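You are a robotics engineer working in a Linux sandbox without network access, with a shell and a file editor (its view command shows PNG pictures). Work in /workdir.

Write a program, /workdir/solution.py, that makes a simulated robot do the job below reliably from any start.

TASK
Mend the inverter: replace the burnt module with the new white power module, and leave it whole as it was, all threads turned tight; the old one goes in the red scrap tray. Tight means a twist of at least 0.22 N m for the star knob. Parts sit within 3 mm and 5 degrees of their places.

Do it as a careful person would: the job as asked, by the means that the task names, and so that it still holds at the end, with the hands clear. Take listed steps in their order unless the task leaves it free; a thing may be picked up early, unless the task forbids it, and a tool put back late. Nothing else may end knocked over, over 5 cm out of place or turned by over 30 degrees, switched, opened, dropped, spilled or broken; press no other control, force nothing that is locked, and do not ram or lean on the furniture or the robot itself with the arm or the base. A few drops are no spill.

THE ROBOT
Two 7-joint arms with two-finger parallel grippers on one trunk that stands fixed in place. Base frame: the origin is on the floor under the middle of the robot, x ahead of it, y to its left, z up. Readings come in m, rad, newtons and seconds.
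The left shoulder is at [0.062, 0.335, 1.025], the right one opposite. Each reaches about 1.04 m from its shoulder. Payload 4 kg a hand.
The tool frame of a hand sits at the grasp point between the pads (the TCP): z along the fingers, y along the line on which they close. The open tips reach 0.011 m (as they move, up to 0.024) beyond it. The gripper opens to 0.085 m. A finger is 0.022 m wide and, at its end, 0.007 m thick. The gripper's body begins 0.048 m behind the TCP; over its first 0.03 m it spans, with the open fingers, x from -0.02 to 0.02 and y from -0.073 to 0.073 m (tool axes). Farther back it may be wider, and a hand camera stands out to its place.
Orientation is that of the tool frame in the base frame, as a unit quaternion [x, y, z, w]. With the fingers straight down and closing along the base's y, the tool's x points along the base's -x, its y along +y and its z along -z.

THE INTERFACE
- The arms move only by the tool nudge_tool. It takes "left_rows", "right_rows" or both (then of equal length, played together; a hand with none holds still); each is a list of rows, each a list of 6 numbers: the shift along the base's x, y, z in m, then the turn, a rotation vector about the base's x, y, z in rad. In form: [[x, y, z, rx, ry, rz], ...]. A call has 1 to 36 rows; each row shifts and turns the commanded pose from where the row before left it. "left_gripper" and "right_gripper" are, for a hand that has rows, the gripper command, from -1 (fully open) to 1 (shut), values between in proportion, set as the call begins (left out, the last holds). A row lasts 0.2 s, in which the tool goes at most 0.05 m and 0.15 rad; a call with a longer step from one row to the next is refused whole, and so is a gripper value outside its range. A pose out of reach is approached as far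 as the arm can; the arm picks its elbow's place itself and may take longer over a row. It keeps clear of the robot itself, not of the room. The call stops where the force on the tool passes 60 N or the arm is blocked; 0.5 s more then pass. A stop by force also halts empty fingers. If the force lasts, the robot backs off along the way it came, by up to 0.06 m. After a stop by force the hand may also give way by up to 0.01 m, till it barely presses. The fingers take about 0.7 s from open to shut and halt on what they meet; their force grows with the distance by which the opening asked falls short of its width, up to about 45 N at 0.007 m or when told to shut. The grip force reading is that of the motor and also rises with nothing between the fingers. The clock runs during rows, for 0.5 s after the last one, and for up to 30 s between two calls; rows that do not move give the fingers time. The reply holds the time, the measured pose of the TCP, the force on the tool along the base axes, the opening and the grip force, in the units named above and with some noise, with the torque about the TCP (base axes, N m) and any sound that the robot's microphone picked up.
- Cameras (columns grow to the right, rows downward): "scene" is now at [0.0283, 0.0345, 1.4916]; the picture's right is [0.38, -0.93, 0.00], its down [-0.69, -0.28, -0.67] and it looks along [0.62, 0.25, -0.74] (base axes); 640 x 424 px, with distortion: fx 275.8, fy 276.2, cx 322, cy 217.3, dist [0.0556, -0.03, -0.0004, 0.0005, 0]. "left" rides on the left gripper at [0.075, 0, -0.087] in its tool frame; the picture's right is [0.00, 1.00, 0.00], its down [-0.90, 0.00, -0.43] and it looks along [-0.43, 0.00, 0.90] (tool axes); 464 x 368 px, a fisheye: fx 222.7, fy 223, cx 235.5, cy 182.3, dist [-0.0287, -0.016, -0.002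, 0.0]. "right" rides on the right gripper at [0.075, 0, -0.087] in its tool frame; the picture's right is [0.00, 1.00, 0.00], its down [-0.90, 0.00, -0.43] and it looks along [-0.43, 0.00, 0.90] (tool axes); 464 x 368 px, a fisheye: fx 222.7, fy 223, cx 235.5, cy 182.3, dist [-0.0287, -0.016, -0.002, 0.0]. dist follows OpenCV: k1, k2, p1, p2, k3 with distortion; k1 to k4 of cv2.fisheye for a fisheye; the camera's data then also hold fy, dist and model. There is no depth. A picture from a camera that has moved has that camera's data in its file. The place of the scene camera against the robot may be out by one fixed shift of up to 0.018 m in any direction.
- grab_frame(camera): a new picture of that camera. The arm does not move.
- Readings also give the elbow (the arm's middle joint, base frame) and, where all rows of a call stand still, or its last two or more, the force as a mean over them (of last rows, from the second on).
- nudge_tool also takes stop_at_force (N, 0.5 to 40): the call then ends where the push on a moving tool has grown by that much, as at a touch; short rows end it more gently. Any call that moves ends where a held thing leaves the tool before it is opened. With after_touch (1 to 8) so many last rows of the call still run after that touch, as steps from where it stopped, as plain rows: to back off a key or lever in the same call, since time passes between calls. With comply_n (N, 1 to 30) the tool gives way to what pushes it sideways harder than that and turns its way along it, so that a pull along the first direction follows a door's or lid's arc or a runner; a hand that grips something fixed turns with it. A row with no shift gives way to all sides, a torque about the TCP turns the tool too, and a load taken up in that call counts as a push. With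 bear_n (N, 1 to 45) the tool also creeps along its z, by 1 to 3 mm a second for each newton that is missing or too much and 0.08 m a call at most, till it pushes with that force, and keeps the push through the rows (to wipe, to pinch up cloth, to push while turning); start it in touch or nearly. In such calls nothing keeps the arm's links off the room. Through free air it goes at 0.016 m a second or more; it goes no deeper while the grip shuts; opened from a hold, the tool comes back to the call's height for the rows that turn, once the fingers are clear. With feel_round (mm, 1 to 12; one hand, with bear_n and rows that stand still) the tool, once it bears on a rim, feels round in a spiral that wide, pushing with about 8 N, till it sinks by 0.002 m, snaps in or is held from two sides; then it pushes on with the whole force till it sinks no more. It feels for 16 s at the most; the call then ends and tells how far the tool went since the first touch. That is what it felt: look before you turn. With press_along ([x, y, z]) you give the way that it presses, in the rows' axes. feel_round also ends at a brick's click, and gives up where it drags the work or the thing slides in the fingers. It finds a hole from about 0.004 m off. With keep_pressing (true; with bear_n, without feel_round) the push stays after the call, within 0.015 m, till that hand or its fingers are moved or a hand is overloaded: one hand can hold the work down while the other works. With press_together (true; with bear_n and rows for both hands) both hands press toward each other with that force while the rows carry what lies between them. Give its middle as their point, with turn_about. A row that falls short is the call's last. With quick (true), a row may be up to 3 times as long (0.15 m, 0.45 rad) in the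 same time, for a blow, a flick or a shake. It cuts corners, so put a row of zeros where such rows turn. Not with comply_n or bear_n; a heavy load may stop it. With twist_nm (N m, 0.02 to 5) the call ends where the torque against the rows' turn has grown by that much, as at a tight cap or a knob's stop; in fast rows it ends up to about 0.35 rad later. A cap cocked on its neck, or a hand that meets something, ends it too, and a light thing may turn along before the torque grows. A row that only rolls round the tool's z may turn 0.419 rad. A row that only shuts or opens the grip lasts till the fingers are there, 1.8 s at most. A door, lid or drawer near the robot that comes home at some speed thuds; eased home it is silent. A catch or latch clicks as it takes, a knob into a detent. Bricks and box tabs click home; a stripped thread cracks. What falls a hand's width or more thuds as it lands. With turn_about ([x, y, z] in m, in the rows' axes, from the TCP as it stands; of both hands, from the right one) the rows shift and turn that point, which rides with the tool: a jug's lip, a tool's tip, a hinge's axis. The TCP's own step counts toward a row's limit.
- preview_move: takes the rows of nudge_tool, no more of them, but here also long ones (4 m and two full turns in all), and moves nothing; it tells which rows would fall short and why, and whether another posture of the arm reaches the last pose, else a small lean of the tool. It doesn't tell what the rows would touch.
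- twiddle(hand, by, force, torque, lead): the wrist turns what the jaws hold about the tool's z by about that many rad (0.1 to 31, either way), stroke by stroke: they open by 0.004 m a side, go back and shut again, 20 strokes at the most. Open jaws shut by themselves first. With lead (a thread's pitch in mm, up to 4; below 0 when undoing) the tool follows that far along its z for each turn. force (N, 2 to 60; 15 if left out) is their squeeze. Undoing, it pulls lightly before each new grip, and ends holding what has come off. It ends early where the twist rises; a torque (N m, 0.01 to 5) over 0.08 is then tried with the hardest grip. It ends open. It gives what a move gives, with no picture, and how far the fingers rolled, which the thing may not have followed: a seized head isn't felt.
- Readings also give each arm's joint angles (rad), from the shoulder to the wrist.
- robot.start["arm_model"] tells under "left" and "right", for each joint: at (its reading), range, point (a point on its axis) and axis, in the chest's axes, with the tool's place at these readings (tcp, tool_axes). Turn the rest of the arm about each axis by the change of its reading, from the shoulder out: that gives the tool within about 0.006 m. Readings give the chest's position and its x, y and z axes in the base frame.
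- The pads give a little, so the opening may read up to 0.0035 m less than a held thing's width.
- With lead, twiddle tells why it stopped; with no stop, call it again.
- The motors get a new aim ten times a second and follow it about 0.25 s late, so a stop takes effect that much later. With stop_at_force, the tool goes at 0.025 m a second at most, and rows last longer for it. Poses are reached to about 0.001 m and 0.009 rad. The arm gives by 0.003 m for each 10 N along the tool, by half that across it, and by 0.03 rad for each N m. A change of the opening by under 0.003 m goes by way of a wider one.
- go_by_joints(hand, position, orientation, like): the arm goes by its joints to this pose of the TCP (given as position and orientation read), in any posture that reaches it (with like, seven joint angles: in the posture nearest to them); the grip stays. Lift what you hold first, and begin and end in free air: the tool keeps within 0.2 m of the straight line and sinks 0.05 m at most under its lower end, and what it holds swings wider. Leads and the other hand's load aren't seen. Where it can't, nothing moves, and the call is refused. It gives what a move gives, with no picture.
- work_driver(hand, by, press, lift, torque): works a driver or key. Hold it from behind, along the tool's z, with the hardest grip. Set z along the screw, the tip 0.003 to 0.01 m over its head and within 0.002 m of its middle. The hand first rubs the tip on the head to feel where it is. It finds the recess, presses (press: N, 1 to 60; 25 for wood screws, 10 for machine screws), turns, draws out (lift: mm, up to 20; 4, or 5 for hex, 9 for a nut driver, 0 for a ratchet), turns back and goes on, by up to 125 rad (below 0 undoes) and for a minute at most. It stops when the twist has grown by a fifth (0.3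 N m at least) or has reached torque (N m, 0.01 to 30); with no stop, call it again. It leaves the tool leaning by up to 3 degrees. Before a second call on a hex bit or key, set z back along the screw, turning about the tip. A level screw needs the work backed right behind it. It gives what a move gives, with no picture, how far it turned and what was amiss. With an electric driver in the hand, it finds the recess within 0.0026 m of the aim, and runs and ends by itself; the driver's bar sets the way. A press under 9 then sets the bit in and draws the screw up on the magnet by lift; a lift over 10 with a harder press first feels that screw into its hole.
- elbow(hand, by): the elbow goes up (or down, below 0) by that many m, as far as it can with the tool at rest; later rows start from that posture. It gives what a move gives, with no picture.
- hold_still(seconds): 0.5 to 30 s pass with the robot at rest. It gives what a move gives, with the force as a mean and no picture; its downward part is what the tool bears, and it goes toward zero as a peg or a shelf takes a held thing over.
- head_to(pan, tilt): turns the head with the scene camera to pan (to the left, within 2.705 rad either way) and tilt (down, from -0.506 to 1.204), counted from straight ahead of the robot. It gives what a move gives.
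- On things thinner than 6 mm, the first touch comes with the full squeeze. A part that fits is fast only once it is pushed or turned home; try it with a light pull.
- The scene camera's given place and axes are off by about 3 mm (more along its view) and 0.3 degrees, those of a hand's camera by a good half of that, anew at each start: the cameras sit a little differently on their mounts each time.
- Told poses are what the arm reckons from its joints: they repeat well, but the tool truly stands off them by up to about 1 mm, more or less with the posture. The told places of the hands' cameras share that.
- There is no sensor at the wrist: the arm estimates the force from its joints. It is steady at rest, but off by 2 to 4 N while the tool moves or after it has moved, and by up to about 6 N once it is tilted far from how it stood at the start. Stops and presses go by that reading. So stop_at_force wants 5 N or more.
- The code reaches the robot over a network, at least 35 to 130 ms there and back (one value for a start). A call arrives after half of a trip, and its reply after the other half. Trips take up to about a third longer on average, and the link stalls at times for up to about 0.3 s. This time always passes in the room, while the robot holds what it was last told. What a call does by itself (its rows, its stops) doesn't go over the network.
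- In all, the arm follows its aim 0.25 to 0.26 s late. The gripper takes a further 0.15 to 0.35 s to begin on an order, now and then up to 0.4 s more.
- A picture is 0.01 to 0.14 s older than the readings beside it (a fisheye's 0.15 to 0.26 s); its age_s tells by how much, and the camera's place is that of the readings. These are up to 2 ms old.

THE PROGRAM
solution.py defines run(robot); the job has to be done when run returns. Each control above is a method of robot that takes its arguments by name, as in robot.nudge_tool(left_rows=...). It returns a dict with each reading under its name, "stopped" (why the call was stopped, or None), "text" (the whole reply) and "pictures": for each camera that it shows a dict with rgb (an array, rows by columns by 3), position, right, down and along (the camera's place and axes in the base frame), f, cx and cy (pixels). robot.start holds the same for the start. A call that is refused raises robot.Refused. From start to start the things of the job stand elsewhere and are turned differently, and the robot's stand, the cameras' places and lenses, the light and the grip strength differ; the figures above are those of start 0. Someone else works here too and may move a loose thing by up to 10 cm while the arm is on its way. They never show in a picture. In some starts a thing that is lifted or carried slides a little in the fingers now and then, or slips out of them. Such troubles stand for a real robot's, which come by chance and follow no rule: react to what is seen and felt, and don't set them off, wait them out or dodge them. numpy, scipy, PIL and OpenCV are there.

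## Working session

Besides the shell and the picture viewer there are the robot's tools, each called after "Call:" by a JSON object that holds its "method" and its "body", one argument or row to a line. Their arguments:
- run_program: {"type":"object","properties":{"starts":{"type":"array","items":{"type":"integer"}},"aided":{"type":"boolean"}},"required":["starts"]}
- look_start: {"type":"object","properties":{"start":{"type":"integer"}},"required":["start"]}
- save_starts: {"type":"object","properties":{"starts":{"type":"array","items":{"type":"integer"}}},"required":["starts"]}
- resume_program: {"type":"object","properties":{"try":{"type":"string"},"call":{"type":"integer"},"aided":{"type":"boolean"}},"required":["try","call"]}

Start 0 reads:
t: 0.0
left_position: [0.4564, 0.4301, 1.043]
left_orientation: [0.001, 1.0, 0.0, 0.0]
left_wrist_force: [0.0, 0.0, 0.0]
left_ft_torque: [0.0, 0.0, 0.0]
left_gripper_width: 0.0851
left_gripper_force: 0.1
left_joint angles: [0.436, 0.325, 0.942, 1.6, -0.267, 1.353, -2.602]
left_elbow: [0.19, 0.278, 1.422]
right_position: [0.3739, 0.042, 1.0543]
right_orientation: [0.0, 1.0, 0.0, 0.0]
right_wrist_force: [0.0, 0.0, 0.0]
right_ft_torque: [0.0, 0.0, 0.0]
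right_gripper_width: 0.0851
right_gripper_force: 0.1
right_joint angles: [0.876, 0.429, 0.016, 1.281, -0.007, 1.431, 2.279]
right_elbow: [0.1762, -0.1989, 1.4071]
chest position: [-0.0, 0.0001, 1.0249]
chest axes: [[1.0, -0.0004, 0.0], [0.0004, 1.0, 0.0], [0.0, 0.0, 1.0]]
head pan, tilt: [0.389, 0.834]
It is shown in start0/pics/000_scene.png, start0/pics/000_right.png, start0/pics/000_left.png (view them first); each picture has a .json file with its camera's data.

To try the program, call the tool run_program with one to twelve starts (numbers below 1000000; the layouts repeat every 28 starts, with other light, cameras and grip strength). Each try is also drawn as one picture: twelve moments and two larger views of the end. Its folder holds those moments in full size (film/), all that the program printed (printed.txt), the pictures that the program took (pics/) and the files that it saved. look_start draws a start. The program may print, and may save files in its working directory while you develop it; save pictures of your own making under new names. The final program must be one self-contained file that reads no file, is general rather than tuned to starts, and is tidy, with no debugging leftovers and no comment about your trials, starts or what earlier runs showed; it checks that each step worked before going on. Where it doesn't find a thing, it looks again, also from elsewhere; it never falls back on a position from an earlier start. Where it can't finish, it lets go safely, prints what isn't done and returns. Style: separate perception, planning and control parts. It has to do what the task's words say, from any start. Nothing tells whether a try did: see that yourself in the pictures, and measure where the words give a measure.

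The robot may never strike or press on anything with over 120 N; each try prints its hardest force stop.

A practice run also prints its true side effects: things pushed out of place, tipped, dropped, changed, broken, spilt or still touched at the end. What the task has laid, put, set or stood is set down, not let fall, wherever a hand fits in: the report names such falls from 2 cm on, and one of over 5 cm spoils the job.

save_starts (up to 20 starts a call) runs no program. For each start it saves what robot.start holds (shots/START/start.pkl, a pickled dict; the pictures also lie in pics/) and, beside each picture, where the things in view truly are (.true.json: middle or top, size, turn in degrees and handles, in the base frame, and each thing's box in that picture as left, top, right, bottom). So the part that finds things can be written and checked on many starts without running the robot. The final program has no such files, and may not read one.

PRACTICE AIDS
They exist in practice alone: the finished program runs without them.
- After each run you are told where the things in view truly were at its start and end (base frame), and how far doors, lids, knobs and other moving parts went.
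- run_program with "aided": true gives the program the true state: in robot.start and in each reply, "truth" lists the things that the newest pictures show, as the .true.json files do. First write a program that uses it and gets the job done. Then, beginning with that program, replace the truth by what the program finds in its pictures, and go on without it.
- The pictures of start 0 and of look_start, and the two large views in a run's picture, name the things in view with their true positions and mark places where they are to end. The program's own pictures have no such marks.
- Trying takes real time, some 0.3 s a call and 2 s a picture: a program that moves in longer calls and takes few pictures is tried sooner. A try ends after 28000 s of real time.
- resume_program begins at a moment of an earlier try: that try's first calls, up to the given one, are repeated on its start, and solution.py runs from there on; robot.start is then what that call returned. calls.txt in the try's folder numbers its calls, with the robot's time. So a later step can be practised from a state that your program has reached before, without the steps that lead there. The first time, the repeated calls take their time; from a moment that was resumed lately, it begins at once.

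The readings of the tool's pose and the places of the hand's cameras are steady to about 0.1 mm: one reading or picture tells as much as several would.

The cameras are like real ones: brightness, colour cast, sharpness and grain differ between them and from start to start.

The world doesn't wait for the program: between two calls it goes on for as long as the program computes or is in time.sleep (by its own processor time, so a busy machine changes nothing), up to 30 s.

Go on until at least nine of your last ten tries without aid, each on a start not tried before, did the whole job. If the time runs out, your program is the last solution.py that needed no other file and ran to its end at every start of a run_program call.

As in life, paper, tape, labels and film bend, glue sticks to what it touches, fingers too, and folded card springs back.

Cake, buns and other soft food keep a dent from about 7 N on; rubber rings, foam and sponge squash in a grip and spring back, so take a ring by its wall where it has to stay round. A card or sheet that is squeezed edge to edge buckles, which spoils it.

```bash
cd /workdir; ls -laR . | head -50; cat start0/pics/*.json; nproc; python3 --version
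```

```text
.:
total 16
drwxr-xr-x  4 agent agent 4096 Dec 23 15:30 .
drwxr-xr-x 22 root  root  4096 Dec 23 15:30 ..
drwxr-xr-x  2 agent agent 4096 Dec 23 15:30 pics
drwxr-xr-x  3 agent agent 4096 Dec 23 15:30 start0

./pics:
total 8
drwxr-xr-x 2 agent agent 4096 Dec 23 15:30 .
drwxr-xr-x 4 agent agent 4096 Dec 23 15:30 ..

./start0:
total 12
drwxr-xr-x 3 agent agent 4096 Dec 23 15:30 .
drwxr-xr-x 4 agent agent 4096 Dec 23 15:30 ..
drwxr-xr-x 2 agent agent 4096 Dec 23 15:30 pics

./start0/pics:
total 876
drwxr-xr-x 2 agent agent   4096 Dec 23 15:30 .
drwxr-xr-x 3 agent agent   4096 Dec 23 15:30 ..
-rw-r--r-- 1 agent agent    268 Jan  1  1970 000_left.json
-rw-r--r-- 1 agent agent 250384 Jan  1  1970 000_left.png
-rw-r--r-- 1 agent agent    269 Jan  1  1970 000_right.json
-rw-r--r-- 1 agent agent 232573 Jan  1  1970 000_right.png
-rw-r--r-- 1 agent agent    275 Jan  1  1970 000_scene.json
-rw-r--r-- 1 agent agent 388848 Jan  1  1970 000_scene.png
{"position": [0.3807, 0.4293, 1.1306], "right": [0.0004, 1.0, -0.002], "down": [0.9024, 0.0005, 0.4309], "along": [0.4309, -0.0019, -0.9024], "f": 222.7, "cx": 235.5, "cy": 182.3, "fy": 223.0, "dist": [-0.0287, -0.016, -0.002, 0.0], "model": "fisheye", "age_s": 0.223}{"position": [0.2989, 0.0419, 1.1417], "right": [-0.0004, 1.0, -0.002], "down": [0.9027, 0.0011, 0.4303], "along": [0.4303, -0.0016, -0.9027], "f": 222.7, "cx": 235.5, "cy": 182.3, "fy": 223.0, "dist": [-0.0287, -0.016, -0.002, 0.0], "model": "fisheye", "age_s": 0.184}{"position": [0.0283, 0.0345, 1.4916], "right": [0.3791, -0.9253, 0.0], "down": [-0.6851, -0.2807, -0.6723], "along": [0.6221, 0.2549, -0.7403], "f": 275.8, "cx": 322.0, "cy": 217.3, "fy": 276.2, "dist": [0.0556, -0.03, -0.0004, 0.0005, 0], "model": "radial", "age_s": 0.036}2
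Python 3.13.15
```

View /workdir/start0/pics/000_scene.png

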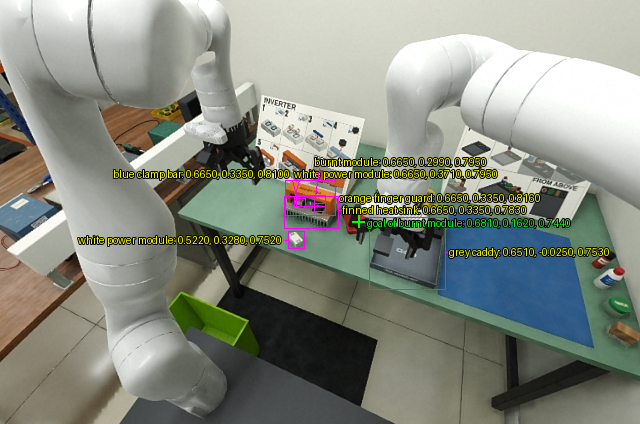

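View /workdir/start0/pics/000_right.png

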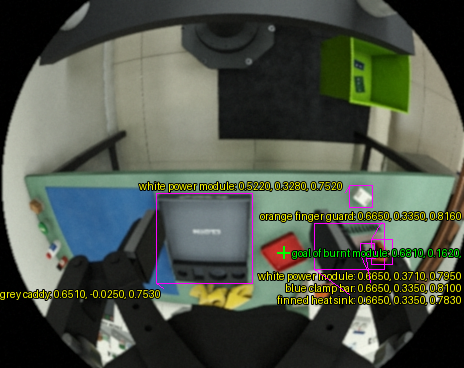

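View /workdir/start0/pics/000_left.png

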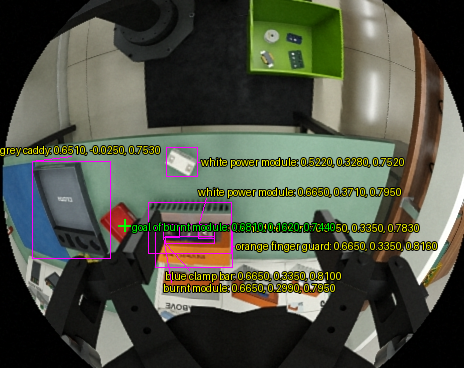

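Call:
{"method": "save_starts", "body": {
  "starts": [0,1,2,3,4,5,6,7,8,9,10,11,12,13,14,15,16,17,18,19]
}}

```text
shots/0: start.pkl, pics/000_scene.true.json, pics/000_right.true.json, pics/000_left.true.json
shots/1: start.pkl, pics/000_scene.true.json, pics/000_right.true.json, pics/000_left.true.json
shots/2: start.pkl, pics/000_scene.true.json, pics/000_right.true.json, pics/000_left.true.json
shots/3: start.pkl, pics/000_scene.true.json, pics/000_right.true.json, pics/000_left.true.json
shots/4: start.pkl, pics/000_scene.true.json, pics/000_right.true.json, pics/000_left.true.json
shots/5: start.pkl, pics/000_scene.true.json, pics/000_right.true.json, pics/000_left.true.json
shots/6: start.pkl, pics/000_scene.true.json, pics/000_right.true.json, pics/000_left.true.json
shots/7: start.pkl, pics/000_scene.true.json, pics/000_right.true.json, pics/000_left.true.json
shots/8: start.pkl, pics/000_scene.true.json, pics/000_right.true.json, pics/000_left.true.json
shots/9: start.pkl, pics/000_scene.true.json, pics/000_right.true.json, pics/000_left.true.json
shots/10: start.pkl, pics/000_scene.true.json, pics/000_right.true.json, pics/000_left.true.json
shots/11: start.pkl, pics/000_scene.true.json, pics/000_right.true.json, pics/000_left.true.json
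shots/12: start.pkl, pics/000_scene.true.json, pics/000_right.true.json, pics/000_left.true.json
shots/13: start.pkl, pics/000_scene.true.json, pics/000_right.true.json, pics/000_left.true.json
shots/14: start.pkl, pics/000_scene.true.json, pics/000_right.true.json, pics/000_left.true.json
shots/15: start.pkl, pics/000_scene.true.json, pics/000_right.true.json, pics/000_left.true.json
shots/16: start.pkl, pics/000_scene.true.json, pics/000_right.true.json, pics/000_left.true.json
shots/17: start.pkl, pics/000_scene.true.json, pics/000_right.true.json, pics/000_left.true.json
shots/18: start.pkl, pics/000_scene.true.json, pics/000_right.true.json, pics/000_left.true.json
shots/19: start.pkl, pics/000_scene.true.json, pics/000_right.true.json, pics/000_left.true.json
```

Call:
{"method": "look_start", "body": {
  "start": 1
}}

```text
t: 0.0
left_position: [0.4423, 0.5394, 1.1036]
left_orientation: [0.001, 1.0, 0.0, 0.0]
left_wrist_force: [0.0, 0.0, 0.0]
left_ft_torque: [0.0, 0.0, 0.0]
left_gripper_width: 0.0851
left_gripper_force: 0.1
left_joint angles: [-0.023, 0.326, 0.707, 1.344, -0.211, 1.546, -2.433]
left_elbow: [0.1991, 0.34, 1.422]
right_position: [0.3744, 0.042, 1.0367]
right_orientation: [0.002, 1.0, 0.001, -0.001]
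right_wrist_force: [0.0, 0.0, 0.0]
right_ft_torque: [0.0, 0.0, 0.0]
right_gripper_width: 0.0851
right_gripper_force: 0.1
right_joint angles: [0.913, 0.436, 0.075, 1.325, -0.035, 1.381, 2.3]
right_elbow: [0.173, -0.1918, 1.406]
chest position: [0.0001, -0.0001, 1.0248]
chest axes: [[1.0, -0.0004, 0.0], [0.0004, 1.0, 0.0], [0.0, 0.0, 1.0]]
head pan, tilt: [0.339, 0.853]
pictures: runs/002_start1/pics/000_scene.png, runs/002_start1/pics/000_right.png, runs/002_start1/pics/000_left.png
```

```bash
cd /workdir; ls shots/0 shots/0/pics; cat shots/0/pics/*.true.json; python3 -c "
import pickle
d=pickle.load(open('shots/0/start.pkl','rb'))
for k,v in d.items():
    if k=='pictures':
        for c,p in v.items(): print(c,{a:(b if a!='rgb' else b.shape) for a,b in p.items()})
    else: print(k,':',v)
"
```

```text
shots/0:
pics
start.pkl

shots/0/pics:
000_left.json
000_left.png
000_left.true.json
000_right.json
000_right.png
000_right.true.json
000_scene.json
000_scene.png
000_scene.true.json
{"time_s": 0.0, "things": [{"name": "white power module", "centre": [0.665, 0.371, 0.795], "size": [0.028, 0.05, 0.025], "yaw": -90.0, "tilt": 0, "foot_top_z": [0.783, 0.808], "box": [198, 226, 214, 238]}, {"name": "white power module", "centre": [0.522, 0.328, 0.752], "size": [0.028, 0.05, 0.025], "yaw": -31.0, "tilt": 0, "foot_top_z": [0.74, 0.765], "box": [166, 147, 197, 176]}, {"name": "blue clamp bar", "centre": [0.665, 0.335, 0.81], "size": [0.104, 0.02, 0.01], "yaw": -90.0, "tilt": 0, "foot_top_z": [0.805, 0.815], "box": [165, 236, 214, 243]}, {"name": "orange finger guard", "centre": [0.665, 0.335, 0.816], "size": [0.168, 0.046, 0.065], "yaw": -90.0, "tilt": 0, "foot_top_z": [0.783, 0.848], "box": [155, 224, 232, 267]}, {"name": "burnt module", "centre": [0.665, 0.299, 0.795], "size":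 [0.028, 0.05, 0.025], "yaw": -90.0, "tilt": 0, "foot_top_z": [0.783, 0.808], "box": [163, 224, 179, 237]}, {"name": "red scrap tray", "top": [0.681, 0.162, 0.744], "size": [0.092, 0.082], "yaw": -147.0}, {"name": "finned heat sink", "centre": [0.665, 0.335, 0.783], "size": [0.17, 0.1, 0.087], "yaw": -90.0, "tilt": 0, "foot_top_z": [0.74, 0.827], "box": [148, 202, 231, 253]}, {"name": "grey caddy", "centre": [0.651, -0.025, 0.753], "size": [0.196, 0.264, 0.026], "yaw": -90.0, "tilt": 0, "foot_top_z": [0.74, 0.766], "box": [32, 161, 110, 258]}]}{"time_s": 0.0, "things": [{"name": "white power module", "centre": [0.665, 0.371, 0.795], "size": [0.028, 0.05, 0.025], "yaw": -90.0, "tilt": 0, "foot_top_z": [0.783, 0.808], "box": [360, 243, 374, 254]}, {"name": "white power module", "centre": [0.522, 0.328, 0.752], "size": [0.028, 0.05, 0.025], "yaw": -31.0, "tilt": 0, "foot_top_z": [0.74, 0.765], "box": [349, 185, 372, 207]}, {"name": "blue clamp bar", "centre": [0.665, 0.335, 0.81], "size": [0.104, 0.02, 0.01], "yaw": -90.0, "tilt": 0, "foot_top_z": [0.805, 0.815], "box": [366, 251, 375, 258]}, {"name": "orange finger guard", "centre": [0.665, 0.335, 0.816], "size": [0.168, 0.046, 0.065], "yaw": -90.0, "tilt": 0, "foot_top_z": [0.783, 0.848], "box": [371, 239, 392, 264]}, {"name": "burnt module", "centre": [0.665, 0.299, 0.795], "size": [0.028, 0.05, 0.025], "yaw": -90.0, "tilt": 0, "foot_top_z": [0.783, 0.808]}, {"name": "red scrap tray", "top": [0.681, 0.162, 0.744], "size": [0.092, 0.082], "yaw": -147.0}, {"name": "finned heat sink", "centre": [0.665, 0.335, 0.783], "size": [0.17, 0.1, 0.087], "yaw": -90.0, "tilt": 0, "foot_top_z": [0.74, 0.827], "box": [314, 223, 384, 269]}, {"name": "grey caddy", "centre": [0.651, -0.025, 0.753], "size": [0.196, 0.264, 0.026], "yaw": -90.0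, "tilt": 0, "foot_top_z": [0.74, 0.766], "box": [156, 193, 252, 283]}]}{"time_s": 0.0, "things": [{"name": "white power module", "centre": [0.665, 0.371, 0.795], "size": [0.028, 0.05, 0.025], "yaw": -90.0, "tilt": 0, "foot_top_z": [0.783, 0.808], "box": [294, 198, 305, 206]}, {"name": "white power module", "centre": [0.522, 0.328, 0.752], "size": [0.028, 0.05, 0.025], "yaw": -31.0, "tilt": 0, "foot_top_z": [0.74, 0.765], "box": [288, 231, 304, 248]}, {"name": "blue clamp bar", "centre": [0.665, 0.335, 0.81], "size": [0.104, 0.02, 0.01], "yaw": -90.0, "tilt": 0, "foot_top_z": [0.805, 0.815], "box": [296, 195, 325, 206]}, {"name": "orange finger guard", "centre": [0.665, 0.335, 0.816], "size": [0.168, 0.046, 0.065], "yaw": -90.0, "tilt": 0, "foot_top_z": [0.783, 0.848], "box": [285, 180, 335, 215]}, {"name": "burnt module", "centre": [0.665, 0.299, 0.795], "size": [0.028, 0.05, 0.025], "yaw": -90.0, "tilt": 0, "foot_top_z": [0.783, 0.808], "box": [314, 203, 325, 211]}, {"name": "red scrap tray", "top": [0.681, 0.162, 0.744], "size": [0.092, 0.082], "yaw": -147.0}, {"name": "finned heat sink", "centre": [0.665, 0.335, 0.783], "size": [0.17, 0.1, 0.087], "yaw": -90.0, "tilt": 0, "foot_top_z": [0.74, 0.827], "box": [284, 196, 338, 228]}, {"name": "grey caddy", "centre": [0.651, -0.025, 0.753], "size": [0.196, 0.264, 0.026], "yaw": -90.0, "tilt": 0, "foot_top_z": [0.74, 0.766], "box": [369, 217, 445, 289]}]}stopped : None
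text : t: 0.0
left_position: [0.4564, 0.4301, 1.043]
left_orientation: [0.001, 1.0, 0.0, 0.0]
left_wrist_force: [0.0, 0.0, 0.0]
left_ft_torque: [0.0, 0.0, 0.0]
left_gripper_width: 0.0851
left_gripper_force: 0.1
left_joint angles: [0.436, 0.325, 0.942, 1.6, -0.267, 1.353, -2.602]
left_elbow: [0.19, 0.278, 1.422]
right_position: [0.3739, 0.042, 1.0543]
right_orientation: [0.0, 1.0, 0.0, 0.0]
right_wrist_force: [0.0, 0.0, 0.0]
right_ft_torque: [0.0, 0.0, 0.0]
right_gripper_width: 0.0851
right_gripper_force: 0.1
right_joint angles: [0.876, 0.429, 0.016, 1.281, -0.007, 1.431, 2.279]
right_elbow: [0.1762, -0.1989, 1.4071]
chest position: [-0.0, 0.0001, 1.0249]
chest axes: [[1.0, -0.0004, 0.0], [0.0004, 1.0, 0.0], [0.0, 0.0, 1.0]]
head pan, tilt: [0.389, 0.834]
t : 0.0
left_position : [0.4564, 0.4301, 1.043]
left_orientation : [0.001, 1.0, 0.0, 0.0]
left_wrist_force : [0.0, 0.0, 0.0]
left_ft_torque : [0.0, 0.0, 0.0]
left_gripper_width : 0.0851
left_gripper_force : 0.1
left_joint angles : [0.436, 0.325, 0.942, 1.6, -0.267, 1.353, -2.602]
left_elbow : [0.19, 0.278, 1.422]
right_position : [0.3739, 0.042, 1.0543]
right_orientation : [0.0, 1.0, 0.0, 0.0]
right_wrist_force : [0.0, 0.0, 0.0]
right_ft_torque : [0.0, 0.0, 0.0]
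right_gripper_width : 0.0851
right_gripper_force : 0.1
right_joint angles : [0.876, 0.429, 0.016, 1.281, -0.007, 1.431, 2.279]
right_elbow : [0.1762, -0.1989, 1.4071]
chest position : [-0.0, 0.0001, 1.0249]
chest axes : [[1.0, -0.0004, 0.0], [0.0004, 1.0, 0.0], [0.0, 0.0, 1.0]]
head pan, tilt : [0.389, 0.834]
scene {'position': array([0.0283, 0.0345, 1.4916]), 'right': array([ 0.3791, -0.9253,  0.    ]), 'down': array([-0.6851, -0.2807, -0.6723]), 'along': array([ 0.6221,  0.2549, -0.7403]), 'f': 275.8, 'cx': 322.0, 'cy': 217.3, 'fy': 276.2, 'dist': array([ 0.0556, -0.03  , -0.0004,  0.0005,  0.    ]), 'model': 'radial', 'age_s': 0.036, 'rgb': (424, 640, 3)}
right {'position': array([0.2989, 0.0419, 1.1417]), 'right': array([-4.e-04,  1.e+00, -2.e-03]), 'down': array([0.9027, 0.0011, 0.4303]), 'along': array([ 0.4303, -0.0016, -0.9027]), 'f': 222.7, 'cx': 235.5, 'cy': 182.3, 'fy': 223.0, 'dist': array([-0.0287, -0.016 , -0.002 ,  0.    ]), 'model': 'fisheye', 'age_s': 0.184, 'rgb': (368, 464, 3)}
left {'position': array([0.3807, 0.4293, 1.1306]), 'right': array([ 4.e-04,  1.e+00, -2.e-03]), 'down': array([9.024e-01, 5.000e-04, 4.309e-01]), 'along': array([ 0.4309, -0.0019, -0.9024]), 'f': 222.7, 'cx': 235.5, 'cy': 182.3, 'fy': 223.0, 'dist': array([-0.0287, -0.016 , -0.002 ,  0.    ]), 'model': 'fisheye', 'age_s': 0.223, 'rgb': (368, 464, 3)}
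arm_model : {'left': {'at': [0.43651, 0.32498, 0.94195, 1.60012, -0.26773, 1.3528, -2.60211], 'range': [[-3.05433, 3.05433], [-2.19911, 2.19911], [-3.05433, 3.05433], [0.03491, 2.53073], [-3.05433, 3.05433], [-2.04204, 2.04204], [-3.05433, 3.05433]], 'point': [[0.06, 0.33, -0.1284], [0.0623, 0.3349, 0.0], [0.1258, 0.3122, 0.1994], [0.1896, 0.2784, 0.3971], [0.3671, 0.3773, 0.3505], [0.456, 0.4302, 0.3277], [0.4562, 0.4301, 0.1602]], 'axis': [[0.0, 0.0, -1.0], [0.4228, 0.9062, 0.0], [0.2894, -0.135, 0.9477], [-0.4458, 0.8571, 0.2582], [0.8382, 0.5009, -0.2156], [-0.513, 0.8584, -0.0002], [0.0007, 0.0002, -1.0]], 'slides': [False, False, False, False, False, False, False], 'tcp': [0.4563, 0.4302, 0.0182], 'tool_axes': [[-1.0, 0.0008, -0.0007], [0.0008, 1.0, 0.0002], [0.0007, 0.0002, -1.0]]}, 'right': {'at': [0.87685, 0.42935, 0.01501, 1.28037, -0.00646, 1.43134, 2.27923], 'range': [[-3.05433, 3.05433], [-2.19911, 2.19911], [-3.05433, 3.05433], [0.03491, 2.53073], [-3.05433, 3.05433], [-2.04204, 2.04204], [-3.05433, 3.05433]], 'point': [[0.06, -0.33, -0.1284], [0.0641, -0.3334, 0.0], [0.1251, -0.2702, 0.1913], [0.1762, -0.1987, 0.3825], [0.3057, -0.0378, 0.3536], [0.3739, 0.0419, 0.339], [0.3738, 0.0421, 0.1715]], 'axis': [[0.0, 0.0, 1.0], [-0.7687, 0.6396, 0.0], [-0.2663, -0.32, -0.9092], [-0.7599, 0.6501, -0.0063], [-0.6445, -0.752, 0.1384], [-0.7593, 0.6507, 0.0001], [-0.0003, -0.0004, 1.0]], 'slides': [False, False, False, False, False, False, False], 'tcp': [0.3738, 0.0422, 0.0295], 'tool_axes': [[-1.0, 0.0001, -0.0003], [0.0001, 1.0, 0.0004], [0.0003, 0.0004, -1.0]]}}
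```

View /workdir/runs/002_start1/pics/000_scene.png

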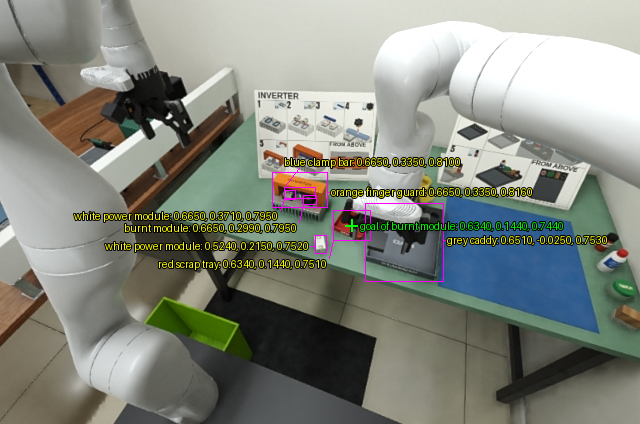

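```bash
cd /workdir; python3 -c "
import json,pickle
for s in range(20):
    T={}
    for c in ['scene','left','right']:
        for t in json.load(open(f'shots/{s}/pics/000_{c}.true.json'))['things']:
            T[(t['name'],tuple(t.get('centre',t.get('top'))))]=t.get('yaw')
    d=pickle.load(open(f'shots/{s}/start.pkl','rb'))
    print(s,d['left_position'],d['right_position'],d['chest position'],d['head pan, tilt'])
    for k,v in sorted(T.items()): print('    ',k,v)
" | head -130
python3 -c "
from PIL import Image
ims=[Image.open(f'shots/{s}/pics/000_scene.png') for s in range(6)]
W=Image.new('RGB',(1920,848))
for i,m in enumerate(ims): W.paste(m,(640*(i%3),424*(i//3)))
W.save('/tmp/m.png')
im=Image.open('shots/1/pics/000_scene.png').crop((240,80,400,260)).resize((960,1080),Image.BICUBIC); im.save('/tmp/c.png')
"
```

```text
0 [0.4564, 0.4301, 1.043] [0.3739, 0.042, 1.0543] [-0.0, 0.0001, 1.0249] [0.389, 0.834]
     ('blue clamp bar', (0.665, 0.335, 0.81)) -90.0
     ('burnt module', (0.665, 0.299, 0.795)) -90.0
     ('finned heat sink', (0.665, 0.335, 0.783)) -90.0
     ('grey caddy', (0.651, -0.025, 0.753)) -90.0
     ('orange finger guard', (0.665, 0.335, 0.816)) -90.0
     ('red scrap tray', (0.681, 0.162, 0.744)) -147.0
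     ('white power module', (0.522, 0.328, 0.752)) -31.0
     ('white power module', (0.665, 0.371, 0.795)) -90.0
1 [0.4423, 0.5394, 1.1036] [0.3744, 0.042, 1.0367] [0.0001, -0.0001, 1.0248] [0.339, 0.853]
     ('blue clamp bar', (0.665, 0.335, 0.81)) -90.0
     ('burnt module', (0.665, 0.299, 0.795)) -90.0
     ('grey caddy', (0.651, -0.025, 0.753)) -90.0
     ('orange finger guard', (0.665, 0.335, 0.816)) -90.0
     ('red scrap tray', (0.634, 0.144, 0.744)) -99.0
     ('red scrap tray', (0.634, 0.144, 0.751)) -99.0
     ('white power module', (0.524, 0.215, 0.752)) 118.0
     ('white power module', (0.665, 0.371, 0.795)) -90.0
2 [0.4846, 0.4548, 1.0018] [0.374, -0.0407, 1.0798] [-0.0001, 0.0, 1.0247] [0.19, 0.813]
     ('blue clamp bar', (0.665, 0.285, 0.81)) -90.0
     ('burnt module', (0.665, 0.249, 0.795)) -90.0
     ('finned heat sink', (0.665, 0.285, 0.783)) -90.0
     ('orange finger guard', (0.665, 0.285, 0.816)) -90.0
     ('red scrap tray', (0.72, 0.107, 0.744)) -90.0
     ('white power module', (0.665, 0.321, 0.795)) -90.0
     ('white power module', (0.769, 0.239, 0.752)) -58.0
3 [0.4159, 0.3509, 1.0847] [0.3738, -0.0446, 1.0455] [0.0003, -0.0001, 1.0247] [0.396, 0.887]
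     ('blue clamp bar', (0.665, 0.285, 0.81)) -90.0
     ('burnt module', (0.665, 0.249, 0.795)) -90.0
     ('finned heat sink', (0.665, 0.285, 0.783)) -90.0
     ('grey caddy', (0.651, -0.075, 0.753)) -90.0
     ('orange finger guard', (0.665, 0.285, 0.816)) -90.0
     ('red scrap tray', (0.695, 0.121, 0.744)) -84.0
     ('white power module', (0.542, 0.077, 0.752)) -28.0
     ('white power module', (0.665, 0.321, 0.795)) -90.0
4 [0.4551, 0.4313, 1.0223] [0.376, -0.0163, 1.0826] [-0.0, -0.0001, 1.0249] [0.274, 0.866]
     ('blue clamp bar', (0.665, 0.335, 0.81)) -90.0
     ('burnt module', (0.665, 0.299, 0.795)) -90.0
     ('finned heat sink', (0.665, 0.335, 0.783)) -90.0
     ('orange finger guard', (0.665, 0.335, 0.816)) -90.0
     ('red scrap tray', (0.707, 0.159, 0.744)) 100.0
     ('white power module', (0.547, 0.184, 0.752)) -146.0
     ('white power module', (0.665, 0.371, 0.795)) -90.0
5 [0.43, 0.4564, 1.094] [0.3751, 0.03, 1.0299] [-0.0002, -0.0, 1.0246] [0.433, 0.815]
     ('blue clamp bar', (0.665, 0.435, 0.81)) -90.0
     ('burnt module', (0.665, 0.399, 0.795)) -90.0
     ('finned heat sink', (0.665, 0.435, 0.783)) -90.0
     ('grey caddy', (0.651, 0.075, 0.753)) -90.0
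     ('orange finger guard', (0.665, 0.435, 0.816)) -90.0
     ('red scrap tray', (0.72, 0.257, 0.744)) -90.0
     ('white power module', (0.552, 0.345, 0.752)) -61.0
     ('white power module', (0.665, 0.471, 0.795)) -90.0
6 [0.3967, 0.4859, 1.1035] [0.3764, 0.0084, 1.0091] [0.0, -0.0002, 1.025] [0.391, 0.852]
     ('blue clamp bar', (0.665, 0.335, 0.81)) -90.0
     ('burnt module', (0.665, 0.299, 0.795)) -90.0
     ('grey caddy', (0.651, -0.025, 0.753)) -90.0
     ('orange finger guard', (0.665, 0.335, 0.816)) -90.0
     ('red scrap tray', (0.72, 0.157, 0.744)) -90.0
     ('white power module', (0.55, 0.136, 0.752)) 164.0
     ('white power module', (0.665, 0.371, 0.795)) -90.0
7 [0.4818, 0.4366, 1.0377] [0.3743, 0.0393, 1.0827] [-0.0, 0.0, 1.0249] [0.504, 0.667]
     ('blue clamp bar', (0.665, 0.335, 0.81)) -90.0
     ('burnt module', (0.665, 0.299, 0.795)) -90.0
     ('finned heat sink', (0.665, 0.335, 0.783)) -90.0
     ('orange finger guard', (0.665, 0.335, 0.816)) -90.0
     ('red scrap tray', (0.72, 0.157, 0.744)) -90.0
     ('white power module', (0.603, 0.205, 0.752)) -170.0
     ('white power module', (0.665, 0.371, 0.795)) -90.0
8 [0.4732, 0.4303, 1.0442] [0.376, -0.0186, 1.1022] [-0.0, 0.0002, 1.0247] [0.403, 0.867]
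     ('blue clamp bar', (0.665, 0.285, 0.81)) -90.0
     ('burnt module', (0.665, 0.249, 0.795)) -90.0
     ('finned heat sink', (0.665, 0.285, 0.783)) -90.0
     ('orange finger guard', (0.665, 0.285, 0.816)) -90.0
     ('red scrap tray', (0.72, 0.107, 0.744)) -90.0
     ('white power module', (0.537, 0.192, 0.752)) 61.0
     ('white power module', (0.665, 0.321, 0.795)) -90.0
9 [0.4289, 0.4491, 1.0958] [0.3743, 0.036, 1.0917] [-0.0002, -0.0001, 1.0248] [0.417, 0.791]
     ('blue clamp bar', (0.665, 0.435, 0.81)) -90.0
     ('burnt module', (0.665, 0.399, 0.795)) -90.0
     ('finned heat sink', (0.665, 0.435, 0.783)) -90.0
     ('orange finger guard', (0.665, 0.435, 0.816)) -90.0
     ('red scrap tray', (0.72, 0.257, 0.744)) -90.0
     ('white power module', (0.627, 0.254, 0.752)) 18.0
     ('white power module', (0.665, 0.471, 0.795)) -90.0
10 [0.5289, 0.5354, 0.9992] [0.3765, 0.005, 1.0688] [-0.0001, -0.0, 1.0248] [0.419, 0.822]
     ('blue clamp bar', (0.665, 0.335, 0.81)) -90.0
     ('burnt module', (0.665, 0.299, 0.795)) -90.0
     ('finned heat sink', (0.665, 0.335, 0.783)) -90.0
     ('grey caddy', (0.651, -0.025, 0.753)) -90.0
     ('orange finger guard', (0.665, 0.335, 0.816)) -90.0
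     ('red scrap tray', (0.72, 0.157, 0.744)) -90.0
     ('white power module', (0.53, 0.252, 0.752)) -98.0
     ('white power module', (0.665, 0.371, 0.795)) -90.0
11 [0.5409, 0.5253, 1.0193] [0.3768, -0.0137, 1.0539] [-0.0, -0.0001, 1.0249] [0.595, 0.899]
     ('blue clamp bar', (0.665, 0.335, 0.81)) -90.0
     ('burnt module', (0.665, 0.299, 0.795)) -90.0
     ('finned heat sink', (0.665, 0.335, 0.783)) -90.0
     ('grey caddy', (0.651, -0.025, 0.753)) -90.0
     ('orange finger guard', (0.665, 0.335, 0.816)) -90.0
     ('red scrap tray', (0.676, 0.147, 0.744)) -105.0
     ('white power module', (0.561, 0.311, 0.752)) -99.0
     ('white power module', (0.665, 0.371, 0.795)) -90.0
12 [0.4694, 0.4157, 1.1015] [0.375, -0.0326, 1.0253] [0.0, -0.0001, 1.0248] [0.436, 0.688]
     ('blue clamp bar', (0.665, 0.335, 0.81)) -90.0
     ('burnt module', (0.665, 0.299, 0.795)) -90.0
     ('finned heat sink', (0.665, 0.335, 0.783)) -90.0
     ('grey caddy', (0.651, -0.025, 0.753)) -90.0
     ('orange finger guard', (0.665, 0.335, 0.816)) -90.0
     ('red scrap tray', (0.72, 0.157, 0.744)) -90.0
     ('white power module', (0.603, 0.136, 0.752)) 59.0
     ('white power module', (0.665, 0.371, 0.795)) -90.0
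13 [0.5123, 0.4414, 1.0389] [0.3758, 0.0111, 1.0581] [-0.0001, -0.0001, 1.0247] [0.391, 0.873]
     ('blue clamp bar', (0.665, 0.285, 0.81)) -90.0
     ('burnt module', (0.665, 0.249, 0.795)) -90.0
     ('finned heat sink', (0.665, 0.285, 0.783)) -90.0
     ('grey caddy', (0.651, -0.075, 0.753)) -90.0
     ('orange finger guard', (0.665, 0.285, 0.816)) -90.0
     ('red scrap tray', (0.72, 0.107, 0.744)) -90.0
     ('white power module', (0.575, 0.136, 0.752)) 88.0
     ('white power module', (0.665, 0.321, 0.795)) -90.0
14 [0.4881, 0.5658, 1.0667] [0.3752, -0.0307, 1.05] [-0.0003, 0.0002, 1.0247] [0.279, 0.843]
     ('blue clamp bar', (0.665, 0.285, 0.81)) -90.0
     ('burnt module', (0.665, 0.249, 0.795)) -90.0
     ('finned heat sink', (0.665, 0.285, 0.783)) -90.0
     ('grey caddy', (0.651, -0.075, 0.753)) -90.0
     ('orange finger guard', (0.665, 0.285, 0.816)) -90.0
     ('red scrap tray', (0.668, 0.094, 0.744)) -179.0
     ('red scrap tray', (0.668, 0.094, 0.751)) -179.0
     ('tone generator cord', (0.52, 0.891, 0.779)) None
     ('white power module', (0.527, 0.267, 0.752)) -26.0Exception ignored on flushing sys.stdout:
BrokenPipeError: [Errno 32] Broken pipe
```

View /tmp/m.png

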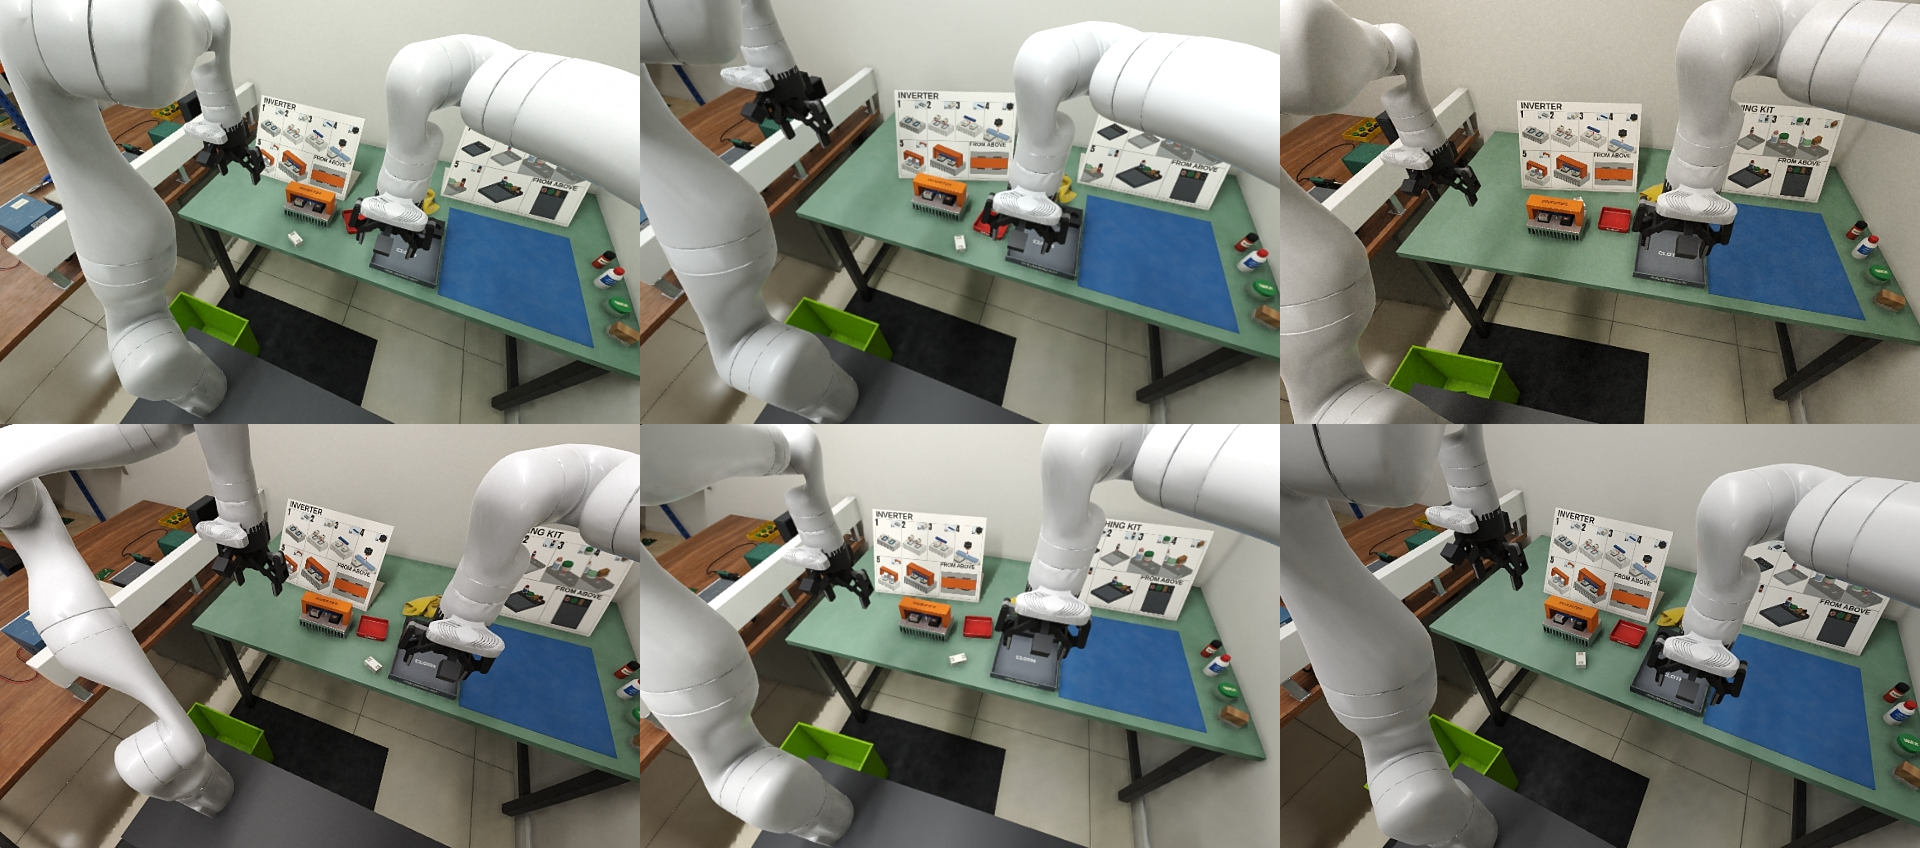

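View /tmp/c.png

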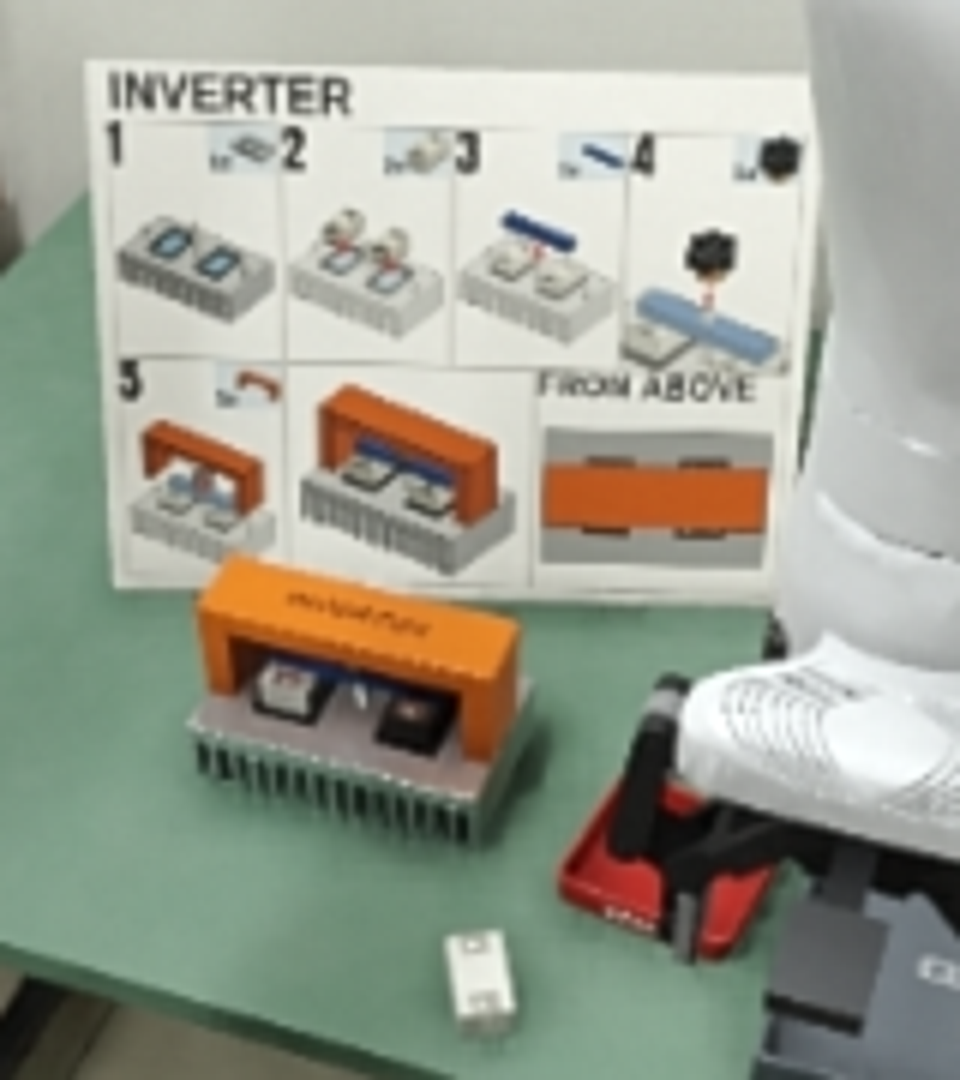

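Call:
{"method": "save_starts", "body": {
  "starts": [20,21,22,23,24,25,26,27,28,29,30,31,32,33,34,35,36,37,38,39]
}}

```text
shots/20: start.pkl, pics/000_scene.true.json, pics/000_right.true.json, pics/000_left.true.json
shots/21: start.pkl, pics/000_scene.true.json, pics/000_right.true.json, pics/000_left.true.json
shots/22: start.pkl, pics/000_scene.true.json, pics/000_right.true.json, pics/000_left.true.json
shots/23: start.pkl, pics/000_scene.true.json, pics/000_right.true.json, pics/000_left.true.json
shots/24: start.pkl, pics/000_scene.true.json, pics/000_right.true.json, pics/000_left.true.json
shots/25: start.pkl, pics/000_scene.true.json, pics/000_right.true.json, pics/000_left.true.json
shots/26: start.pkl, pics/000_scene.true.json, pics/000_right.true.json, pics/000_left.true.json
shots/27: start.pkl, pics/000_scene.true.json, pics/000_right.true.json, pics/000_left.true.json
shots/28: start.pkl, pics/000_scene.true.json, pics/000_right.true.json, pics/000_left.true.json
shots/29: start.pkl, pics/000_scene.true.json, pics/000_right.true.json, pics/000_left.true.json
shots/30: start.pkl, pics/000_scene.true.json, pics/000_right.true.json, pics/000_left.true.json
shots/31: start.pkl, pics/000_scene.true.json, pics/000_right.true.json, pics/000_left.true.json
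shots/32: start.pkl, pics/000_scene.true.json, pics/000_right.true.json, pics/000_left.true.json
shots/33: start.pkl, pics/000_scene.true.json, pics/000_right.true.json, pics/000_left.true.json
shots/34: start.pkl, pics/000_scene.true.json, pics/000_right.true.json, pics/000_left.true.json
shots/35: start.pkl, pics/000_scene.true.json, pics/000_right.true.json, pics/000_left.true.json
shots/36: start.pkl, pics/000_scene.true.json, pics/000_right.true.json, pics/000_left.true.json
shots/37: start.pkl, pics/000_scene.true.json, pics/000_right.true.json, pics/000_left.true.json
shots/38: start.pkl, pics/000_scene.true.json, pics/000_right.true.json, pics/000_left.true.json
shots/39: start.pkl, pics/000_scene.true.json, pics/000_right.true.json, pics/000_left.true.json
```

```bash
cd /workdir; cat > /tmp/tr.py <<'E'
import json,pickle,sys
for s in range(40):
    T={}
    for c in ['scene','left','right']:
        for t in json.load(open(f'shots/{s}/pics/000_{c}.true.json'))['things']:
            T[(t['name'],tuple(t.get('centre',t.get('top'))))]=t.get('yaw')
    d=pickle.load(open(f'shots/{s}/start.pkl','rb'))
    o=[]
    for (n,c),y in sorted(T.items()):
        if n in('blue clamp bar','finned heat sink','grey caddy') or (n=='red scrap tray' and c[2]>.75) or (n.startswith('white') and c[2]>.79): continue
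        o.append(f"{n.split()[0]} {c[0]:.3f} {c[1]:.3f} {y}")
    print(s,' | '.join(o))
E
python3 /tmp/tr.py
```

```text
0 burnt 0.665 0.299 -90.0 | orange 0.665 0.335 -90.0 | red 0.681 0.162 -147.0 | white 0.522 0.328 -31.0
1 burnt 0.665 0.299 -90.0 | orange 0.665 0.335 -90.0 | red 0.634 0.144 -99.0 | white 0.524 0.215 118.0
2 burnt 0.665 0.249 -90.0 | orange 0.665 0.285 -90.0 | red 0.720 0.107 -90.0 | white 0.769 0.239 -58.0
3 burnt 0.665 0.249 -90.0 | orange 0.665 0.285 -90.0 | red 0.695 0.121 -84.0 | white 0.542 0.077 -28.0
4 burnt 0.665 0.299 -90.0 | orange 0.665 0.335 -90.0 | red 0.707 0.159 100.0 | white 0.547 0.184 -146.0
5 burnt 0.665 0.399 -90.0 | orange 0.665 0.435 -90.0 | red 0.720 0.257 -90.0 | white 0.552 0.345 -61.0
6 burnt 0.665 0.299 -90.0 | orange 0.665 0.335 -90.0 | red 0.720 0.157 -90.0 | white 0.550 0.136 164.0
7 burnt 0.665 0.299 -90.0 | orange 0.665 0.335 -90.0 | red 0.720 0.157 -90.0 | white 0.603 0.205 -170.0
8 burnt 0.665 0.249 -90.0 | orange 0.665 0.285 -90.0 | red 0.720 0.107 -90.0 | white 0.537 0.192 61.0
9 burnt 0.665 0.399 -90.0 | orange 0.665 0.435 -90.0 | red 0.720 0.257 -90.0 | white 0.627 0.254 18.0
10 burnt 0.665 0.299 -90.0 | orange 0.665 0.335 -90.0 | red 0.720 0.157 -90.0 | white 0.530 0.252 -98.0
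11 burnt 0.665 0.299 -90.0 | orange 0.665 0.335 -90.0 | red 0.676 0.147 -105.0 | white 0.561 0.311 -99.0
12 burnt 0.665 0.299 -90.0 | orange 0.665 0.335 -90.0 | red 0.720 0.157 -90.0 | white 0.603 0.136 59.0
13 burnt 0.665 0.249 -90.0 | orange 0.665 0.285 -90.0 | red 0.720 0.107 -90.0 | white 0.575 0.136 88.0
14 burnt 0.665 0.249 -90.0 | orange 0.665 0.285 -90.0 | red 0.668 0.094 -179.0 | tone 0.520 0.891 None | white 0.527 0.267 -26.0
15 burnt 0.665 0.299 -90.0 | orange 0.665 0.335 -90.0 | red 0.720 0.157 -90.0 | white 0.546 0.185 -179.0
16 burnt 0.665 0.299 -90.0 | orange 0.665 0.335 -90.0 | red 0.691 0.172 -93.0 | white 0.546 0.141 125.0
17 burnt 0.665 0.299 -90.0 | orange 0.665 0.335 -90.0 | red 0.720 0.157 -90.0 | white 0.568 0.414 20.0
18 burnt 0.665 0.299 -90.0 | orange 0.665 0.335 -90.0 | red 0.720 0.157 -90.0 | white 0.569 0.122 151.0
19 burnt 0.665 0.399 -90.0 | orange 0.665 0.435 -90.0 | red 0.694 0.266 -84.0 | white 0.516 0.280 -14.0
20 burnt 0.665 0.399 -90.0 | orange 0.665 0.435 -90.0 | red 0.720 0.257 -90.0 | white 0.561 0.317 82.0
21 burnt 0.665 0.249 -90.0 | orange 0.665 0.285 -90.0 | red 0.720 0.107 -90.0 | tone 0.520 0.891 None | white 0.541 0.156 23.0
22 burnt 0.665 0.249 -90.0 | orange 0.665 0.285 -90.0 | red 0.720 0.107 -90.0 | white 0.585 0.132 -37.0
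23 burnt 0.665 0.299 -90.0 | orange 0.665 0.335 -90.0 | red 0.720 0.157 -90.0 | white 0.767 0.366 154.0
24 burnt 0.665 0.399 -90.0 | orange 0.665 0.435 -90.0 | red 0.720 0.257 -90.0 | white 0.592 0.259 131.0
25 burnt 0.665 0.299 -90.0 | orange 0.665 0.335 -90.0 | red 0.720 0.157 -90.0 | white 0.536 0.143 -172.0
26 burnt 0.665 0.249 -90.0 | orange 0.665 0.285 -90.0 | red 0.712 0.119 74.0 | white 0.588 0.106 7.0
27 burnt 0.665 0.249 -90.0 | orange 0.665 0.285 -90.0 | red 0.705 0.121 35.0 | white 0.565 0.160 -138.0
28 burnt 0.665 0.299 -90.0 | orange 0.665 0.335 -90.0 | red 0.681 0.162 -147.0 | white 0.522 0.328 -31.0
29 burnt 0.665 0.299 -90.0 | orange 0.665 0.335 -90.0 | red 0.634 0.144 -99.0 | white 0.524 0.215 118.0
30 burnt 0.665 0.249 -90.0 | orange 0.665 0.285 -90.0 | red 0.720 0.107 -90.0 | white 0.770 0.239 -58.0
31 burnt 0.665 0.249 -90.0 | orange 0.665 0.285 -90.0 | red 0.695 0.121 -84.0 | white 0.542 0.077 -28.0
32 burnt 0.665 0.299 -90.0 | orange 0.665 0.335 -90.0 | red 0.707 0.159 100.0 | white 0.547 0.184 -146.0
33 burnt 0.665 0.399 -90.0 | orange 0.665 0.435 -90.0 | red 0.720 0.257 -90.0 | white 0.552 0.345 -61.0
34 burnt 0.665 0.299 -90.0 | orange 0.665 0.335 -90.0 | red 0.720 0.157 -90.0 | white 0.550 0.136 164.0
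35 burnt 0.665 0.299 -90.0 | orange 0.665 0.335 -90.0 | red 0.720 0.157 -90.0 | white 0.603 0.205 -170.0
36 burnt 0.665 0.249 -90.0 | orange 0.665 0.285 -90.0 | red 0.720 0.107 -90.0 | white 0.537 0.192 61.0
37 burnt 0.665 0.399 -90.0 | orange 0.665 0.435 -90.0 | red 0.720 0.257 -90.0 | white 0.627 0.254 18.0
38 burnt 0.665 0.299 -90.0 | orange 0.665 0.335 -90.0 | red 0.720 0.157 -90.0 | tone 0.520 0.941 None | white 0.530 0.252 -98.0
39 burnt 0.665 0.299 -90.0 | orange 0.665 0.335 -90.0 | red 0.676 0.147 -105.0 | white 0.561 0.311 -99.0
```

```bash
cd /workdir; mkdir -p dev; cat > dev/lib.py <<'E'
import numpy as np, pickle
from scipy.spatial.transform import Rotation as Rot
DOWN = Rot.from_quat([0,1,0,0])
def ori(yaw=0, pitch=0, roll=0):
    return Rot.from_euler('z',yaw,degrees=True)*Rot.from_euler('y',pitch,degrees=True)*Rot.from_euler('x',roll,degrees=True)*DOWN
class H:
    def __init__(s, robot, hand='left'):
        s.r=robot; s.h=hand; s.last=robot.start; s.n=0
        s.p=np.array(s.last[hand+'_position']); s.R=Rot.from_quat(s.last[hand+'_orientation'])
    def sync(s):
        s.p=np.array(s.last[s.h+'_position']); s.R=Rot.from_quat(s.last[s.h+'_orientation'])
    def show(s,tag=''):
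        d=s.last; h=s.h
        e=(Rot.from_quat(d[h+'_orientation'])*DOWN.inv()).as_rotvec()
        print(tag,'t',d['t'],'p',d[h+'_position'],'rv',np.round(np.degrees(e),1),'F',d[h+'_wrist_force'],'T',d[h+'_ft_torque'],'w',d[h+'_gripper_width'],'gf',d[h+'_gripper_force'],'stop',d['stopped'],'pics',list(d.get('pictures',{})))
    def go(s,p=None,R=None,step=0.04,grip=None,extra=0,tag='',**kw):
        p=s.p if p is None else np.array(p,float); R=s.R if R is None else R
        d=p-s.p; rv=(R*s.R.inv()).as_rotvec()
        n=int(max(1,np.ceil(np.linalg.norm(d)/step),np.ceil(np.linalg.norm(rv)/0.14)))
        rows=[list(map(float,np.r_[d/n,rv/n]))]*n+[[0]*6]*extra
        a={s.h+'_rows':rows}
        if grip is not None: a[s.h+'_gripper']=grip
        s.last=s.r.nudge_tool(**a,**kw)
        s.p=p; s.R=R
        if s.last['stopped']: s.sync()
        s.show(tag); return s.last
    def pic(s,name,cam=None):
        cam=cam or s.h
        d=s.r.grab_frame(camera=cam)
        pickle.dump(d,open(name+'.pkl','wb'))
        return d
E
cat dev/lib.py > solution.py; cat >> solution.py <<'E'
def run(robot):
    h=H(robot)
    c=np.array([0.665,0.335,0])
    r=h.go([0.62,0.335,1.0],ori()); print(r['text']); print(r.keys())
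    d=h.pic('a1'); print(d['text'], d.keys())
    h.go([0.62,0.335,0.9]); h.pic('a2')
    h.go([0.665,0.335,0.9]); h.pic('a3')
    h.go([0.58,0.335,0.9]); 
    h.go([0.58,0.335,0.82],ori(0,-20)); h.pic('a4')
    h.go([0.60,0.335,0.79],ori(0,-40)); h.pic('a5')
    h.go([0.58,0.335,0.93],ori(0,-20))
    h.go([0.74,0.335,0.93],ori(0,-45)); h.pic('a6')
    h.go([0.62,0.335,0.93],ori(0,0))
    h.go([0.53,0.328,0.80],ori(0,0)); h.pic('a7')
    h.go([0.53,0.328,0.90],ori(0,0))
    h.go([0.665,0.335,0.9],ori(90,0)); h.pic('a8')
    h.go([0.665,0.335,0.9],ori(0,0))
    h.go([0.665,0.335,0.9],ori(-90,0)); h.pic('a9')
    h.pic('s1','scene')
E
```

```text
(no output)
```

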